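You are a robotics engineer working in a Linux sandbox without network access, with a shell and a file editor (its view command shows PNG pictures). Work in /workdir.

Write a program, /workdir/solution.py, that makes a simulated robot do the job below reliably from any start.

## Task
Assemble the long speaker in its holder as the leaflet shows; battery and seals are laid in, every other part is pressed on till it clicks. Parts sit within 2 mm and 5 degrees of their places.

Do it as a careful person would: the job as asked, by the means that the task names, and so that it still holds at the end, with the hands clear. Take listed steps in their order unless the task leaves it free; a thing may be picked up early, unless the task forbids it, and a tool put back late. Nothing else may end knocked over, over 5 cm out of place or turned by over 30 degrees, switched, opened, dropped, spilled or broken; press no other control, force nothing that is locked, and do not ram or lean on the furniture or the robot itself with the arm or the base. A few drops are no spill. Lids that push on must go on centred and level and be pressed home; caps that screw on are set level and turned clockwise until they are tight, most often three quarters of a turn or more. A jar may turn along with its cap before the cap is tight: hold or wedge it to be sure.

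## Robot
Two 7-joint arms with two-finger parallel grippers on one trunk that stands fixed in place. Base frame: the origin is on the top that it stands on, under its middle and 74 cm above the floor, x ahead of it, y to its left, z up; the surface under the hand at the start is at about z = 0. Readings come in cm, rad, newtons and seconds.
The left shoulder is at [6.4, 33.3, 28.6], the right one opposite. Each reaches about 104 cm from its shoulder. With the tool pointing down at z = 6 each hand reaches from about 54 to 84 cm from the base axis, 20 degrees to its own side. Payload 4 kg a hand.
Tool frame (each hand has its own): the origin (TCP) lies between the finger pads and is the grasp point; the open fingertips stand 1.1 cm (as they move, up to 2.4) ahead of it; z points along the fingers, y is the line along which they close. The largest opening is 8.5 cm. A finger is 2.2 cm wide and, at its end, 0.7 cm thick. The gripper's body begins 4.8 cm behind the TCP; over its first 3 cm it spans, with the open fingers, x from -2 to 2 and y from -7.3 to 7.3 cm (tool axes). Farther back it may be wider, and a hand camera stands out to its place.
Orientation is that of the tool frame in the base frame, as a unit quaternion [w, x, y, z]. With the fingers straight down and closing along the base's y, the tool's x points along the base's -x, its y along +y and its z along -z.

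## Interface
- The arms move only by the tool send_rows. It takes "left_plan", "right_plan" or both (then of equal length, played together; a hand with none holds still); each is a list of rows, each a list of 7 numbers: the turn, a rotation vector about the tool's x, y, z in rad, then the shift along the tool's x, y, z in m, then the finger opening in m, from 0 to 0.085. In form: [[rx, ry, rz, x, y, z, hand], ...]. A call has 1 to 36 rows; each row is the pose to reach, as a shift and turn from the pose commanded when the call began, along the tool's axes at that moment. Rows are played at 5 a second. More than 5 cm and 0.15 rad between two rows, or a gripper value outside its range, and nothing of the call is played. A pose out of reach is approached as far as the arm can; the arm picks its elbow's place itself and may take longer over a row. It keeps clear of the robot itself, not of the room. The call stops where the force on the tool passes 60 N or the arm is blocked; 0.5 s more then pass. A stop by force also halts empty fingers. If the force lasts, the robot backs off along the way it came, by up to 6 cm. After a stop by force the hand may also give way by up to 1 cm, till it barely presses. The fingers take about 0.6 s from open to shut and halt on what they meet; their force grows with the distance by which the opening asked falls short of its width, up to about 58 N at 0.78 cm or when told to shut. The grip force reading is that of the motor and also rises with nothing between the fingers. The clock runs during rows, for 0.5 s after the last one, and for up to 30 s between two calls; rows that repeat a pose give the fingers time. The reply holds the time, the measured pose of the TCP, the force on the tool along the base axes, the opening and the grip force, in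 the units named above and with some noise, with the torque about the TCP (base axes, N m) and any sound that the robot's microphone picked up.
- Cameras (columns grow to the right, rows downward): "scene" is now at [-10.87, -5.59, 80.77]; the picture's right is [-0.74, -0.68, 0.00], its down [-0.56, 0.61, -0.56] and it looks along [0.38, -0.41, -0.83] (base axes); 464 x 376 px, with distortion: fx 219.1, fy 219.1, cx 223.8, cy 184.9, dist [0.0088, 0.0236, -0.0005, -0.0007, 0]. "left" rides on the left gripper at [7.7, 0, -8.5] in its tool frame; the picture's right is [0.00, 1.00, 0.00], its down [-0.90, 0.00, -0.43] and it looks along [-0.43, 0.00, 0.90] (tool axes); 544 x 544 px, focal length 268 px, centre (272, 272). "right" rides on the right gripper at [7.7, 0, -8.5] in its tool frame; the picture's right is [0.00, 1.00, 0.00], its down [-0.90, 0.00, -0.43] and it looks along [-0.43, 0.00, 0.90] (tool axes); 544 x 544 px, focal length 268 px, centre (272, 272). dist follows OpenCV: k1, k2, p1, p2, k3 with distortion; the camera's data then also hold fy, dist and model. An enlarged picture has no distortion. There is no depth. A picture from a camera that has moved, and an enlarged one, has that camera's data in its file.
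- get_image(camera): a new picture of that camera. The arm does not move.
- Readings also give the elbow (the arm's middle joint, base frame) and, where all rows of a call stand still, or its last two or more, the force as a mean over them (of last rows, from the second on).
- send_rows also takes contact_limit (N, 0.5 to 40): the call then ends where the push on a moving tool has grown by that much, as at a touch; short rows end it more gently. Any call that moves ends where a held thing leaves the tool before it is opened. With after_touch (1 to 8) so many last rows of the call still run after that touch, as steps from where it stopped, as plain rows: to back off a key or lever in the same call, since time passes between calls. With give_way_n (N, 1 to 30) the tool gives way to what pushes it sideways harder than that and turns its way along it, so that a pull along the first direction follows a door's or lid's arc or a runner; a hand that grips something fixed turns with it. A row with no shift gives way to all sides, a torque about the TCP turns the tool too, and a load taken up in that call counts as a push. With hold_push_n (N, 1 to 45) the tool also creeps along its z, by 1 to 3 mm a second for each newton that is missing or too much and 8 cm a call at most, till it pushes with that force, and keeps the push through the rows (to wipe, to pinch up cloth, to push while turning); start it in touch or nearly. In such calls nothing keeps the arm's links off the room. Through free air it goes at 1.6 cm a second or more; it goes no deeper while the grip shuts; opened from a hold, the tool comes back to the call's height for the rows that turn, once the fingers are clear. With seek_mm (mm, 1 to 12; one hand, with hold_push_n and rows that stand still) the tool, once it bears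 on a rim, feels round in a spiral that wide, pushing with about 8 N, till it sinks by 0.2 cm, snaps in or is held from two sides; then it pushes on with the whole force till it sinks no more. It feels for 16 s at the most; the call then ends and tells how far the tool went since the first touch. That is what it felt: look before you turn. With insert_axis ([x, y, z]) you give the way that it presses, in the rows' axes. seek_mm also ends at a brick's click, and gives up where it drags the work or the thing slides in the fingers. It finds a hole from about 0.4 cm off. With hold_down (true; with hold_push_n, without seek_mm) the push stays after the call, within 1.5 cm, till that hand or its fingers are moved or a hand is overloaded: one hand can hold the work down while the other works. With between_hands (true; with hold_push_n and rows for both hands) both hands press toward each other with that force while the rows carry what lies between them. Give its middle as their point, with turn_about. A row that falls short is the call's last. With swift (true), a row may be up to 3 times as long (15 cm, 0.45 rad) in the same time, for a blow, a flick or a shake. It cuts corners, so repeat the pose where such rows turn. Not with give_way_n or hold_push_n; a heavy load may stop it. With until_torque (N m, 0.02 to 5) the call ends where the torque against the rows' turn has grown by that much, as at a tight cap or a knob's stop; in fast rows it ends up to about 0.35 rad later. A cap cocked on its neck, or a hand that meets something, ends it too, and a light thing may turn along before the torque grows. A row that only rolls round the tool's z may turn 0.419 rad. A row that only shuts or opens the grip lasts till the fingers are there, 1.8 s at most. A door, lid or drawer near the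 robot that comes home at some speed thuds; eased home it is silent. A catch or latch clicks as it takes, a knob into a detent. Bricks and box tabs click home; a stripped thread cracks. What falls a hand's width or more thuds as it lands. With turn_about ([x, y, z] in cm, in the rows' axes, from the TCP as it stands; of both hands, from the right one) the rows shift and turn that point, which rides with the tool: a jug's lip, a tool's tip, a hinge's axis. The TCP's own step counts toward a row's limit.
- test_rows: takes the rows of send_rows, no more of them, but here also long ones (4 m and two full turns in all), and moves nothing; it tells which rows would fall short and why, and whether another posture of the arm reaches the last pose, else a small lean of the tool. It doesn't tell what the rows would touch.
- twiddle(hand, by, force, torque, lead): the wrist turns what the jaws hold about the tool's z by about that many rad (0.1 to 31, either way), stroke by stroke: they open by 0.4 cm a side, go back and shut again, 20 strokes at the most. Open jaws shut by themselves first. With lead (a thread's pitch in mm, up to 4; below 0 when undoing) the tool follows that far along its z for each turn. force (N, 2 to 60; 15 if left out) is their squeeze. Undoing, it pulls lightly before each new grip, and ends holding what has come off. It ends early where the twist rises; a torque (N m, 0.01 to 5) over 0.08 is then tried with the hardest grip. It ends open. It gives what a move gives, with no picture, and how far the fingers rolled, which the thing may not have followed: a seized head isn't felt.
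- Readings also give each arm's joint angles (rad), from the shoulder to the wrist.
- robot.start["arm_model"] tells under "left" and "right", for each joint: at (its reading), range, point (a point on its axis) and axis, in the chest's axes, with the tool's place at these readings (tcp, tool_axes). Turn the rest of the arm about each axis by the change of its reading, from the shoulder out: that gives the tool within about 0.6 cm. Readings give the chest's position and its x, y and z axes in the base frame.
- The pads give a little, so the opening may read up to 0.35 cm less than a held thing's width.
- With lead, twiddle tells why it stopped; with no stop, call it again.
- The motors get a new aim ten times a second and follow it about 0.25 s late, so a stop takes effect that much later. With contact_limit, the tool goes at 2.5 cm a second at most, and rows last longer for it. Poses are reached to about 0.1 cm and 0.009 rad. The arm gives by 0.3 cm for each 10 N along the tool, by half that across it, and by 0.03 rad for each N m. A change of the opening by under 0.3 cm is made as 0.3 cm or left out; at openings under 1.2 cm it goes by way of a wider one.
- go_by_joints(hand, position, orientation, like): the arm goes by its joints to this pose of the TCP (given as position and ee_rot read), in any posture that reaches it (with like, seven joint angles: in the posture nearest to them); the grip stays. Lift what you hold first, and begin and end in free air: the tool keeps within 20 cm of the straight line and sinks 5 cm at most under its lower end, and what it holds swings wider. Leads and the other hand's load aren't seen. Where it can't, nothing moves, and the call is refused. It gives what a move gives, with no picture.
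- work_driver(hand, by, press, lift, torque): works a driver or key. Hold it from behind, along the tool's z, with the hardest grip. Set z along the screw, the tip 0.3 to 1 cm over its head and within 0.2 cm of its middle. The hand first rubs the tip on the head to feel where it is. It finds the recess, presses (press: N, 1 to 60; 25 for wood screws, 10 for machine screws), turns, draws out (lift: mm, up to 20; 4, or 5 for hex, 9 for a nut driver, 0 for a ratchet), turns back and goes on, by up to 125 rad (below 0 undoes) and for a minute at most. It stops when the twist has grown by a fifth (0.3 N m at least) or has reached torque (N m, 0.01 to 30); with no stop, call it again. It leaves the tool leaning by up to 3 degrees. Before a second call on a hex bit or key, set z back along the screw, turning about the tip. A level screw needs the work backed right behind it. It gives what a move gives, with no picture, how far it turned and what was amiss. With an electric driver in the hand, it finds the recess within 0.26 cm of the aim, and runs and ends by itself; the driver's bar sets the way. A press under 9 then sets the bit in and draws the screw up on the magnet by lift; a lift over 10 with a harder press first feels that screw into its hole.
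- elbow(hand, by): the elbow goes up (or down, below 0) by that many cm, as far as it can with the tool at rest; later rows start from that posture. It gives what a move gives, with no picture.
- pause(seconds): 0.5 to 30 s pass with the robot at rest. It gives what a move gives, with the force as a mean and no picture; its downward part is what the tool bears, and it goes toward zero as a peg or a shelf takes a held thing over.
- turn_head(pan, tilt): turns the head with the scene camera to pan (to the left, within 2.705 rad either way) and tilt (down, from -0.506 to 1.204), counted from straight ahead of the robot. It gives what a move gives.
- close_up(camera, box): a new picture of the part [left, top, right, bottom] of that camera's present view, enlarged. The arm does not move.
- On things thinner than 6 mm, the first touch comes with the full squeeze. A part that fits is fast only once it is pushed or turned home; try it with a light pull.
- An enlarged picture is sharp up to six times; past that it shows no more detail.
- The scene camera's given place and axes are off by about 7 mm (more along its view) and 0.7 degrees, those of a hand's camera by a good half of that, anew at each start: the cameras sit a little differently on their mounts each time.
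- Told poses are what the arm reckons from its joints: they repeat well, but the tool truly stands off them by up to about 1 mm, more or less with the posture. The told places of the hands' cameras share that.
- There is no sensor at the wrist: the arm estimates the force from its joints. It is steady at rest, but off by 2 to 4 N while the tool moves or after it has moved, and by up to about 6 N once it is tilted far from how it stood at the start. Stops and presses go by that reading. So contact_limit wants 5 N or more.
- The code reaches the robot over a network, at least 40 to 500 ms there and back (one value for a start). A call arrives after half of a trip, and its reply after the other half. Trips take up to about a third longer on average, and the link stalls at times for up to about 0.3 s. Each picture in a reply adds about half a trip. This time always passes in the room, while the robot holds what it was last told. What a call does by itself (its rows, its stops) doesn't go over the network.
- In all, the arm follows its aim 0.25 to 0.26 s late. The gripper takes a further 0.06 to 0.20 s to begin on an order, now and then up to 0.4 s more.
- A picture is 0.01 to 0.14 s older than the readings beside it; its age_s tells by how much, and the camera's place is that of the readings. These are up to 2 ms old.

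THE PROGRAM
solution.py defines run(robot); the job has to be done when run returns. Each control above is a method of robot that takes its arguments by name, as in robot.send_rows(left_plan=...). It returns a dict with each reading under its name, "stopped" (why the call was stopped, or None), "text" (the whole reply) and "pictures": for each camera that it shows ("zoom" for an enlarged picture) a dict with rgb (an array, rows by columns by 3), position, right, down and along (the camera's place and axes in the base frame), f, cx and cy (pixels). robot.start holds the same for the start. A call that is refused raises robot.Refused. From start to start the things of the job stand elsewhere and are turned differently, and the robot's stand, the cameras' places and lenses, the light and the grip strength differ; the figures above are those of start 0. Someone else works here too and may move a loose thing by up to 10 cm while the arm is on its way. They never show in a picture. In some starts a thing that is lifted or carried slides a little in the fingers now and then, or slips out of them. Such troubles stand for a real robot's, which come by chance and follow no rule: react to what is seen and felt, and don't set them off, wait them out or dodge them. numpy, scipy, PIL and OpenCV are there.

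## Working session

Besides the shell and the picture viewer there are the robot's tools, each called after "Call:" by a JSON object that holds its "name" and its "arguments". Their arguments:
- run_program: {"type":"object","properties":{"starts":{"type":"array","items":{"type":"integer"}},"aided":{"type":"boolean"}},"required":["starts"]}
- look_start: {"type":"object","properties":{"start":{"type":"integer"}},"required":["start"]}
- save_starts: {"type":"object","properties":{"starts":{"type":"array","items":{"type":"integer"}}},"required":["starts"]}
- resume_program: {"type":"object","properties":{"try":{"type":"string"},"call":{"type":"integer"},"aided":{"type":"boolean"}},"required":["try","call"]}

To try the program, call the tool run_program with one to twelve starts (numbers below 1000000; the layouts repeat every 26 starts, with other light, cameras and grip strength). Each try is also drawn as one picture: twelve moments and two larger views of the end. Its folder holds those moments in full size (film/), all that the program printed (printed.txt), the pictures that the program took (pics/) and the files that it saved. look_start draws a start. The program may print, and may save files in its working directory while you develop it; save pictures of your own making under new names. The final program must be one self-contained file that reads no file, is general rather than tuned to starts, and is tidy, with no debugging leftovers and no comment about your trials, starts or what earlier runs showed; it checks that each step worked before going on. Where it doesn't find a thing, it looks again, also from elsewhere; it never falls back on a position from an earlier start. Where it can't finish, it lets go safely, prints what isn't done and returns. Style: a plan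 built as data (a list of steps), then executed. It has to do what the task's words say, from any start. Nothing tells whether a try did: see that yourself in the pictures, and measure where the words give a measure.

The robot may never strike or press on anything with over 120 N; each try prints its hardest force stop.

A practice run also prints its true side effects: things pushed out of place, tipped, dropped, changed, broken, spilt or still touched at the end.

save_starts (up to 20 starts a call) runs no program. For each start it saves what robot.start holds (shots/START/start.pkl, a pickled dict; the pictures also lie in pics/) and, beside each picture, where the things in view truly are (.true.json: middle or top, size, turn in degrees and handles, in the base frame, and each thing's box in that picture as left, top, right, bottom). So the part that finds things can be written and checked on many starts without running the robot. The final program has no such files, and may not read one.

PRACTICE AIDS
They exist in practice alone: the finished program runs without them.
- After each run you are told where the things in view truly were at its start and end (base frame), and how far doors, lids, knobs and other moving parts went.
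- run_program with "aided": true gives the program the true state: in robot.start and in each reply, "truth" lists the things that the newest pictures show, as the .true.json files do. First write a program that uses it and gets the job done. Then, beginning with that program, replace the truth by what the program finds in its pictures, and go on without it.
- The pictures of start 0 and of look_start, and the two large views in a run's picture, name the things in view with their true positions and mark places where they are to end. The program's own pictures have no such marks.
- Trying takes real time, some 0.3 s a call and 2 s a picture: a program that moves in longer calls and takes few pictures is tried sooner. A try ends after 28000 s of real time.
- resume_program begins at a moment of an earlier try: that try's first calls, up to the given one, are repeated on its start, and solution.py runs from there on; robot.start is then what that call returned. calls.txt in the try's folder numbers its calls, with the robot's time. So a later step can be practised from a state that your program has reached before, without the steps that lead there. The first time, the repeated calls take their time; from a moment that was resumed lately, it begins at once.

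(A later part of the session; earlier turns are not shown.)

```bash
cd /workdir && ls && wc -l src/*.py dev/dbg.py
```

```text
__pycache__
dev
pics
runs
shots
solution.py
src
src_old
src_v1
start0
   263 src/a_geom.py
   215 src/b_models.py
   185 src/c_vision.py
   220 src/d_arms.py
   284 src/e_room.py
   117 src/f_survey.py
   113 src/f_tumbled.py
   147 src/g_scene.py
   551 src/h_job.py
   127 dev/dbg.py
  2222 total
```

```bash
cd /workdir && cat src/a_geom.py src/b_models.py
```

```text
"""Assembles the long speaker in its holder, step by step as the leaflet shows.

Lengths are in cm and angles in rad unless a name says otherwise. A pose is a 4 x 4 matrix.
"""
from copy import copy
from dataclasses import dataclass, field, replace
from functools import cache, cached_property
from itertools import islice, product, takewhile

import cv2
import numpy as np
from scipy import fft
from scipy.spatial.transform import Rotation


# ---------------------------------------------------------------- poses

def turn(axis, angle):
    cos, sin = np.cos(angle), np.sin(angle)
    if axis == "y":
        return np.array([[cos, 0, sin], [0, 1, 0], [-sin, 0, cos]])
    return np.array([[cos, -sin, 0], [sin, cos, 0], [0, 0, 1]])


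def pose(position=(0, 0, 0), axes=None):
    result = np.eye(4)
    result[:3, 3] = position
    if axes is not None:
        result[:3, :3] = axes
    return result


def flat_pose(x, y, z, yaw):
    return pose((x, y, z), turn("z", yaw))


def nudge(step):
    """The pose for a step (x, y, z, rotation vector)."""
    return pose(step[:3], Rotation.from_rotvec(step[3:]).as_matrix())


def step_of(frame):
    return np.r_[frame[:3, 3], Rotation.from_matrix(frame[:3, :3]).as_rotvec()]


def inverse(frame):
    return pose(-frame[:3, :3].T @ frame[:3, 3], frame[:3, :3].T)


def carry(frame, points):
    return np.asarray(points, float) @ frame[:3, :3].T + frame[:3, 3]


def shifted(frame, by):
    return pose(frame[:3, 3] + by, frame[:3, :3])


def at_height(frame, height):
    return pose((*frame[:2, 3], height), frame[:3, :3])


def on_table(frame):
    return flat_pose(*frame[:2, 3], 0, yaw_of(frame))


def yaw_of(frame):
    return np.arctan2(frame[1, 0], frame[0, 0])


def tilt_of(frame):
    return np.arccos(np.clip(frame[2, 2], -1, 1))


def angle_between(first, second):
    return np.linalg.norm(step_of(inverse(first) @ second)[3:])


def turned_about(frame, point, rotation):
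    """The frame after a turn, given as a rotation vector, about a point of its own."""
    centre = carry(frame, point)
    return nudge(np.r_[centre, rotation]) @ shifted(frame, -centre)


def facing(direction):
    """Axes whose z points in the direction, and whose y is level."""
    return turn("z", np.arctan2(direction[1], direction[0])) @ turn("y", np.arctan2(np.hypot(*direction[:2]), direction[2]))


def gap(first, second):
    """The distance between two poses, seen from above."""
    return np.linalg.norm(first[:2, 3] - second[:2, 3])


def unit(vectors):
    return vectors / np.maximum(np.linalg.norm(vectors, axis=-1, keepdims=True), 1e-9)


# ---------------------------------------------------------------- shapes

UP = np.array([0.0, 0.0, 1.0])


@dataclass(frozen=True)
class Block:
    """An upright prism over a rectangle with round corners; holes are blocks taken out of it."""
    x: float
    y: float
    length: float
    width: float
    foot: float
    top: float
    corner: float = 0.0
    bevel: float = 0.0
    holes: tuple = ()
    edges: str = "top foot side"
    colour: str = ""

    def moved(self, x, y, z):
        return replace(self, x=self.x + x, y=self.y + y, foot=self.foot + z, top=self.top + z,
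                       holes=tuple(hole.moved(x, y, z) for hole in self.holes))

    @property
    def low(self):
        return np.array([self.x - self.length / 2, self.y - self.width / 2, self.foot])

    @property
    def high(self):
        return np.array([self.x + self.length / 2, self.y + self.width / 2, self.top])

    def outside(self, points):
        """How far points lie outside the outline, seen from above."""
        a = np.abs(points[..., 0] - self.x) - self.length / 2 + self.corner
        b = np.abs(points[..., 1] - self.y) - self.width / 2 + self.corner
        side = np.hypot(np.maximum(a, 0), np.maximum(b, 0)) + np.minimum(np.maximum(a, b), 0) - self.corner
        for hole in self.holes:
            side = np.maximum(side, -hole.outside(points))
        return side

    def distance(self, points):
        side = self.outside(points)
        level = np.maximum(self.foot - points[..., 2], points[..., 2] - self.top)
        return np.hypot(np.maximum(side, 0), np.maximum(level, 0)) + np.minimum(np.maximum(side, level), 0)

    def hides(self, eye, points, grow=-0.02):
        """Which of the points the block hides from the eye."""
        rays = eye - points + 1e-9
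        a, b = (self.low - grow - points) / rays, (self.high + grow - points) / rays
        enter = np.maximum(np.minimum(a, b).max(1), 0.004)
        leave = np.minimum(np.maximum(a, b).min(1), 1.0)
        hidden = enter < leave
        along = enter[hidden, None] + (leave - enter)[hidden, None] * np.linspace(0.01, 0.99, 7)
        inner = points[hidden, None] + along[..., None] * rays[hidden, None]
        hidden[hidden] = (self.outside(inner) < grow).any(1)
        return hidden

    def outline(self, spacing):
        """Points round the outline, with their outward normals."""
        half = np.array([self.length, self.width]) / 2 - self.corner
        corners = half * np.array([[1, 1], [-1, 1], [-1, -1], [1, -1]])
        points, angles = [], []
        for k in range(4):
            start, end = corners[k - 1], corners[k]
            for t in spread(np.linalg.norm(end - start), spacing):
                points.append(start + (end - start) * t)
                angles.append(k * np.pi / 2)
            for t in spread(self.corner * np.pi / 2, spacing):
                points.append(end)
                angles.append((k + t) * np.pi / 2)
        normals = np.c_[np.cos(angles), np.sin(angles), np.zeros(len(angles))]
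        return np.c_[np.reshape(points, (-1, 2)) + (self.x, self.y), normals[:, 2]] + self.corner * normals, normals

    def skin(self, spacing):
        """Points all over the block's surface."""
        heights = np.linspace(self.foot, self.top, int((self.top - self.foot) / spacing) + 2)
        faces = grid(self.low, self.high, (spacing, spacing, 99))
        return np.vstack([faces[self.outside(faces) <= 0], *(self.outline(spacing)[0] + height * UP for height in heights)])

    def edge_samples(self, spacing, sign=1):
        """Rows of (core point, one face's normal, the other's, radius) along the block's edges."""
        points, normals = self.outline(spacing)
        normals = normals * sign
        rows = []
        for name, level, face in (("top", self.top, UP), ("foot", self.foot, -UP)):
            if name in self.edges:
                core = points + level * UP - self.bevel * (normals + face)
                rows.append(np.c_[core, normals, np.tile(np.r_[face, self.bevel], (len(core), 1))])
        if "side" in self.edges and sign > 0:
            radius, height = max(self.corner, self.bevel), self.top - self.foot - 2 * self.bevel
            for a, b in ((1, 1), (-1, 1), (-1, -1), (1, -1)):
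                x, y = self.x + a * (self.length / 2 - radius), self.y + b * (self.width / 2 - radius)
                for t in spread(height, spacing):
                    rows.append([[x, y, self.foot + self.bevel + t * height, a, 0, 0, 0, b, 0, radius]])
        rows += [hole.edge_samples(spacing, -1) for hole in self.holes]
        return np.vstack(rows) if rows else np.zeros((0, 10))


def spread(length, spacing):
    count = int(length / spacing + 0.4321)
    return (np.arange(count) + 0.5) / max(count, 1)


def grid(low, high, spacing):
    """Points that fill a box up to its sides, no farther apart than the spacing."""
    counts = np.ceil((high - low) / spacing).astype(int) + 1
    return np.stack(np.meshgrid(*map(np.linspace, low, high, counts)), axis=-1).reshape(-1, 3)


def rod(x, y, diameter, foot, top, **rest):
    return Block(x, y, diameter, diameter, foot, top, diameter / 2, **rest)


class Shape:
    """A body made of blocks, with its edges sampled at a spacing."""

    def __init__(self, spacing, *blocks):
        self.spacing, self.blocks = spacing, blocks
        self.samples = np.vstack([block.edge_samples(spacing) for block in blocks])
        self.low, self.high = np.min([block.low for block in blocks], 0), np.max([block.high for block in blocks], 0)
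        self.middle = (self.low + self.high) / 2
        self.corners = grid(self.low, self.high, 999)
        self.radius = np.linalg.norm(self.high - self.low) / 2
        self.box = Block(*self.middle[:2], *(self.high - self.low)[:2], self.low[2], self.high[2])

    def distance(self, points):
        return np.min([block.distance(points) for block in self.blocks], axis=0)

    def hides(self, eye, points, grow=-0.02):
        hidden = self.box.hides(eye, points, max(grow, 0.01))
        if hidden.any():
            hidden[hidden] = np.any([block.hides(eye, points[hidden], grow) for block in self.blocks], axis=0)
        return hidden

    @cached_property
    def hull(self):
        return Shape(50.0, self.box)

    @cached_property
    def sketch(self):
        """The shape with every edge that a picture might show, clear or not."""
        return Shape(self.spacing, *(replace(block, edges="top foot side") for block in self.blocks))

    @cached_property
    def skin(self):
        return np.vstack([block.skin(max(self.radius / 30, 0.14)) for block in self.blocks])

    @cached_property
    def paint(self):
        """For each colour, points on the faces that have it."""
        return {colour: np.vstack([block.skin(self.radius / 12) for block in self.blocks if block.colour == colour])
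                for colour in {block.colour for block in self.blocks} - {""}}

    def edges_seen(self, eye):
        """Points and directions of the edges that an eye (in the shape's frame) sees."""
        core, first, second = self.samples[:, :3], self.samples[:, 3:6], self.samples[:, 6:9]
        radius = self.samples[:, 9]
        sight, along, middle = unit(eye - core), np.cross(first, second), unit(first + second)
        faces = ((first * sight).sum(1) > 0).astype(int) + ((second * sight).sum(1) > 0)
        grazing = unit(np.cross(along, sight))
        grazing *= np.sign((grazing * middle).sum(1, keepdims=True))
        points = core + radius[:, None] * np.where(faces[:, None] == 1, grazing, middle)
        keep = (faces == 1) | (faces == 2) & (radius < 0.13)
        keep[keep] = ~self.hides(eye, points[keep] + 0.02 * sight[keep], -0.02 - self.blocks[0].bevel / 3)
        return points[keep], along[keep]


# ---------------------------------------------------------------- the speaker and its parts

BOTH = (1, -1)
ALONG, ACROSS = 0.0, np.pi / 2


@dataclass(frozen=True)
class Grip:
    """Where the fingers take a part: at (x, y), closing in a direction, on faces between two heights.

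    They let go by opening by the slack and sliding along x. A grip that cannot seat the part only moves it.
    """
    x: float
    direction: float
    width: float
    low: float
    high: float
    slack: float = 0.5
    squeeze: float = 0.4
    slide: float = 0.0
    drop: float = 0.0
    seats: bool = True
    y: float = 0.0
    cost: float = 0.0


def tips(x, opening, height, *directions):
    """Ways to set the fingertips on top of a part."""
    return tuple(Grip(x, direction, opening, height, height + 0.05, slack=0) for direction in directions)


@dataclass(frozen=True, eq=False)
class Kind:
    """A kind of part; it looks the same in so many turns about its upright axis, and if reversible upside down too."""
    name: str
    shape: Shape
    turns: int
    grips: tuple
    presses: tuple
    reversible: bool = False


ROUND = 24

FITTINGS = Shape(
    0.08,
    *(Block(x, 0, 0.25, 1.6, 1.2, 1.9, edges="top") for x in (-8.375, -1.625)),
    *(Block(x, 1.3 * side, 0.8, 0.3, 1.2, 1.9, edges="top") for x in (-7.2, -3.6) for side in BOTH),
    *(rod(x, 1.7 * side, 0.8, 1.2, 1.8, edges="top") for x in (1.2, 6.4, 8.4) for side in BOTH))

CAVITY = Block(0, 0, 18.4, 5, 1.2, 4.8, 0.2, edges="top")
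THICK_WALLS = Shape(50.0, Block(0, 0, 24, 11, 0, 4.8, holes=(CAVITY,)))

SHELL = Shape(
    0.12,
    Block(0, 0, 19, 5.6, 0.8, 4.8, 0.5, edges="top", holes=(CAVITY,)),
    Block(0, 0, 19, 5.6, 0.8, 1.2, 0.5, edges=""),
    *FITTINGS.blocks)

HOLDER = Shape(
    0.2,
    Block(0, 0, 23.6, 9.6, 0, 0.8, edges="top"),
    *(Block(6.5 * end, 3.41 * side, 2.95, 1.15, 0.8, 2.6, bevel=0.15, colour="blue") for end in BOTH for side in BOTH),
    *(Block(10.11 * end, 0, 1.15, 2.95, 0.8, 2.6, bevel=0.15, colour="blue") for end in BOTH),
    *(rod(11 * end, 4 * side, size, 0.8, 0.85, edges="") for size in (0.25, 0.75) for end in BOTH for side in BOTH))

SHELL_IN_HOLDER = Shape(0.15, *SHELL.blocks, *HOLDER.blocks)

BATTERY = Kind("battery", Shape(
    0.08,
    Block(0, 0, 6.4, 2.2, 0, 1.6, 0.3, 0.3, colour="blue"),
    *(Block(2.4 * end, 0, 0.002, 2.22, 0.3, 1.3, edges="side") for end in BOTH),
    *(Block(2.4 * end, 0, 0.002, 1.7, 1.5, 1.62, edges="top") for end in BOTH)),
    2, (Grip(2.75, ACROSS, 2.2, 0.8, 1.6, slack=0.1, slide=2.3),
        Grip(0, ACROSS, 2.2, 0.3, 1.4, seats=False), Grip(0, ALONG, 6.4, 0.3, 1.4, seats=False),
        Grip(0, ALONG, 6.4, 0.8, 1.6, seats=False)),
    tips(0, 0, 1.6, ALONG, ACROSS), reversible=True)

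CLIP = Kind("clip", Shape(
    0.05,
    Block(0, 0, 1.4, 2.9, 1.0, 1.3, bevel=0.06, edges="top side", colour="white"),
    Block(0, 0, 1.4, 2.3, 1.0, 1.3, edges="foot"),
    *(Block(0, 1.3 * side, 1.4, 0.3, 0, 1.0, edges="foot side") for side in BOTH)),
    2, (Grip(0, ALONG, 1.4, 0.62, 1.3, drop=0.3), Grip(0, ACROSS, 2.9, 0.5, 1.3, seats=False, cost=1)),
    tips(0, 0, 1.3, ALONG, ACROSS))

BOARD = Kind("board", Shape(
    0.08,
    Block(0, 0, 8.2, 4.4, 0, 0.16, colour="green",
          holes=(rod(-3.6, -1.7, 0.47, 0, 0.16, edges="top"), rod(1.6, 1.7, 0.47, 0, 0.16, edges="top"))),
    Block(-2.7, 0, 1.8, 0.8, 0.16, 0.56, colour="black"),
    *(Block(0.2 + 0.3525 * fin, 0, 0.19, 1.6, 0.16, 1.56, edges="top") for fin in range(-2, 3)),
    *(Block(2.8, y, 1.2, 1.2, 0.16, 0.86, edges="top") for y in (1.1, -1.5)),
    rod(2.8, 1.1, 0.6, 0.86, 4.35, bevel=0.12, edges="top side"),
    rod(2.8, -1.5, 0.6, 0.86, 4.15, bevel=0.12, edges="top side"),
    *(rod(x, y, 0.56, 0.16, 0.86, edges="top") for x, y in ((-1.2, 1.6), (-0.4, 1.7), (0.4, -1.7)))),
    1, (Grip(0.2, ACROSS, 1.6, 0.96, 1.56, slack=0.4), Grip(0.2, ALONG, 1.6, 0.96, 1.56, slack=0.4)),
    tips(0.2, 0, 1.56, ALONG, ACROSS))

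MODULE = Kind("module", Shape(
    0.05,
    Block(0, 0, 2.4, 1.4, 0.4, 0.6, edges="top side", colour="red"),
    Block(0, 0, 2.4, 0.9, 0.4, 0.5, edges="foot"),
    *(Block(0, 0.575 * side, 2.4, 0.25, 0, 0.4, edges="foot side") for side in BOTH),
    Block(0, 0, 1.6, 1.15, 0.6, 1.0, edges="top side")),
    2, (Grip(0, ACROSS, 1.4, 0.03, 0.6), Grip(0, ALONG, 2.4, 0.03, 0.6, seats=False)),
    tips(0, 0, 1.0, ALONG, ACROSS))

BAFFLE = Kind("baffle", Shape(
    0.1,
    Block(0, 0, 19, 5.6, 0.6, 1.0, 0.5, colour="black",
          holes=(*(rod(x, 0, 3.3, 0.6, 1.0, edges="foot") for x in (-6.6, 2.8)), rod(-1.9, 0, 2.85, 0.6, 1.0),
                 *(rod(7.6, y, 0.78, 0.6, 1.0) for y in (1.1, -1.5)))),
    *(rod(x, 0, 3.6, 1.0, 1.35, edges="top", holes=(rod(x, 0, 3.3, 1.0, 1.35, edges="top"),)) for x in (-6.6, 2.8)),
    *(rod(x, 2.3 * side, 0.32, 1.0, 1.7, edges="") for x in (-9, 5.2) for side in BOTH),
    *(Block(0, 2.325 * side, 17, 0.25, 0, 0.6, edges="") for side in BOTH)),
    1, (Grip(0.3, ACROSS, 5.6, 0.45, 1.0, slack=0.8),
        *(Grip(5 * end, ACROSS, 5.6, 0.3, 1.0, seats=False, cost=3) for end in BOTH)),
    tips(0.3, 3.8, 1.0, ACROSS))

SEAL = Kind("seal", Shape(
    0.06,
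    rod(0, 0, 4.4, 0, 0.4, colour="orange", holes=(rod(0, 0, 3.7, 0, 0.4),))),
    ROUND, (Grip(1.88, ALONG, 0.65, -0.06, 0.4, slack=0.7, squeeze=0.65, drop=0.42),),
    tips(0, 3.4, 0.4, ALONG), reversible=True)

DRIVER = Kind("driver", Shape(
    0.06,
    rod(0, 0, 4.4, 1.87, 2.37, colour="black"),
    rod(0, 0, 3.22, 2.37, 2.4, edges="top", holes=(rod(0, 0, 2.5, 2.36, 2.38, edges="top"),)),
    rod(0, 0, 1.0, 2.37, 2.45, edges="", colour="copper"),
    rod(0, 0, 3.2, 1.6, 1.87, edges="foot"),
    rod(0, 0, 2.7, 1.3, 1.6, edges=""),
    rod(0, 0, 2.2, 0, 1.3, edges="foot side")),
    ROUND, (Grip(0, ALONG, 4.4, 1.75, 2.37),), tips(0, 3.3, 2.37, ALONG))

DISC = Kind("bass disc", Shape(
    0.06,
    rod(0, 0, 3.6, 0.5, 0.9, colour="black"),
    rod(0, 0, 2.2, 0.9, 1.6, bevel=0.08, edges="top side"),
    rod(0, 0, 2.75, 0, 0.5)),
    ROUND, (Grip(0, ALONG, 2.2, 1.0, 1.55),), tips(0, 0, 1.6, ALONG))

BUTTON = Kind("button", Shape(0.04, rod(0, 0, 1.4, 0, 1.1, bevel=0.08, colour="orange")),
              ROUND, (Grip(0, ALONG, 1.4, 0.25, 1.05),), tips(0, 0, 1.1, ALONG), reversible=True)

KNOB = Kind("knob", Shape(0.05, rod(0, 0, 1.97, 0, 1.5, bevel=0.1, colour="black")),
            ROUND, (Grip(0, ALONG, 2.0, 0.4, 1.45),), tips(0, 0, 1.5, ALONG))

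GRILLE = Kind("grille", Shape(
    0.1,
    Block(0, 0, 15.2, 5.6, 0, 1.6, 0.5, colour="white", holes=(Block(0, 0, 14.36, 4.76, 1.5, 1.6, edges="top"),)),
    Block(0, 0, 14.36, 4.76, 1.3, 1.5, edges="", colour="black")),
    2, (Grip(0, ACROSS, 5.6, 0.4, 1.6, slack=0.8),
        *(Grip(x, ACROSS, 5.6, 0.3, 1.6, seats=False, cost=3) for x in (3, 5.8))),
    tips(0, 4.4, 1.6, ACROSS))

KINDS = GRILLE, BAFFLE, BOARD, BATTERY, SEAL, DRIVER, DISC, MODULE, BUTTON, KNOB, CLIP


# ---------------------------------------------------------------- the gripper

WIDE_OPEN = 8.5
DOWN = np.diag([-1.0, 1.0, -1.0])
MOUNT = pose((7.7, 0, -8.44), Rotation.from_euler("zy", (np.pi / 2, -0.4459)).as_matrix())


def tip_ahead(opening):
    """How far the fingertips stand ahead of the tool's origin."""
    return np.sqrt(33.05 - (opening / 2 - 0.57) ** 2) - 3.3


@cache
def gripper_shape(opening):
    """What the gripper hides from its own camera."""
    half, tip = opening / 2, tip_ahead(opening)
    fingers = [Block(0, side * (half + inner + thick / 2), wide, thick, tip - foot, tip - top, edges="")
               for side in BOTH
               for wide, inner, thick, top, foot in ((2.2, 0, 0.7, 0, 3.8), (1.5, 0.7, 0.7, 0.6, 3.8),
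                                                     (2.8, 0.1, 3.4, 3.7, 6.5), (4.0, -0.3, 4.5, 5.5, 9.0))]
    return Shape(1.0, *fingers, Block(0, 0, 2.4, 8, -12, -4.8, edges=""), rod(0, 0, 7.6, -12, -7.2, edges=""))


@cache
def gripper_balls(opening):
    """Balls (x, y, z, radius) in the tool's frame that cover the hand and keep it clear of things."""
    half, tip = opening / 2, tip_ahead(opening)
    pads = [(x, y, back, 0) for x in np.linspace(-1.1, 1.1, 5) for y in (0.12, 0.72) for back in (0, 0.5, 1.2, 2.0, 3.0)]
    carriers = [(x, 1.33, back, 0) for x in (-0.75, 0, 0.75) for back in (1.0, 1.7, 2.4, 3.1, 3.7)]
    knuckles = [(x, y, back, radius) for x in (-0.5, 0.5)
                for y, back, radius in ((1.2, 4.7, 0.9), (2.3, 5.3, 1.1), (2.0, 7.0, 1.8), (1.5, 9.0, 2.0))]
    fingers = [(x, side * (half + y), tip - back, radius) for x, y, back, radius in pads + carriers + knuckles
               for side in BOTH]
    body = [(0, 0, -7.3, 2.6), (0, 4.6, -9.5, 2.6), (0, -4.6, -9.5, 2.6), (8.2, 0, -9.8, 3.6), (5, 0, -12.5, 3.0),
            *((0, 0, -z, 4.8) for z in (12, 16, 20, 24, 28, 31))]
    return np.array(fingers + body)


class FingerEdges:
    """Edges of the wide open gripper that its own camera sees."""
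    LINES = (((1.1, 4.88, -2.5), (1.1, 4.88, 0.4)), ((1.1, 4.39, -2.5), (1.1, 4.39, 0.4)),
             ((-1.1, 4.25, -2.4), (-1.1, 4.25, 0.4)), ((1.1, 4.45, -2.62), (1.1, 4.8, -2.62)),
             ((0.95, 4.4, 0.94), (0.95, 4.8, 0.94)), ((1.13, 0.85, -4.87), (1.13, 1.4, -4.87)),
             ((1.13, 0.1, -5.045), (1.13, 0.7, -4.895)))

    def __init__(self):
        ends = np.array([np.multiply(line, (1, side, 1)) for line in self.LINES for side in BOTH])
        share = np.linspace(0, 1, 16)[:, None, None]
        self.points = (ends[:, 0] * (1 - share) + ends[:, 1] * share).reshape(-1, 3)
        self.directions = np.tile(unit(ends[:, 1] - ends[:, 0]), (len(share), 1))

    def edges_seen(self, eye):
        return self.points, self.directions
```

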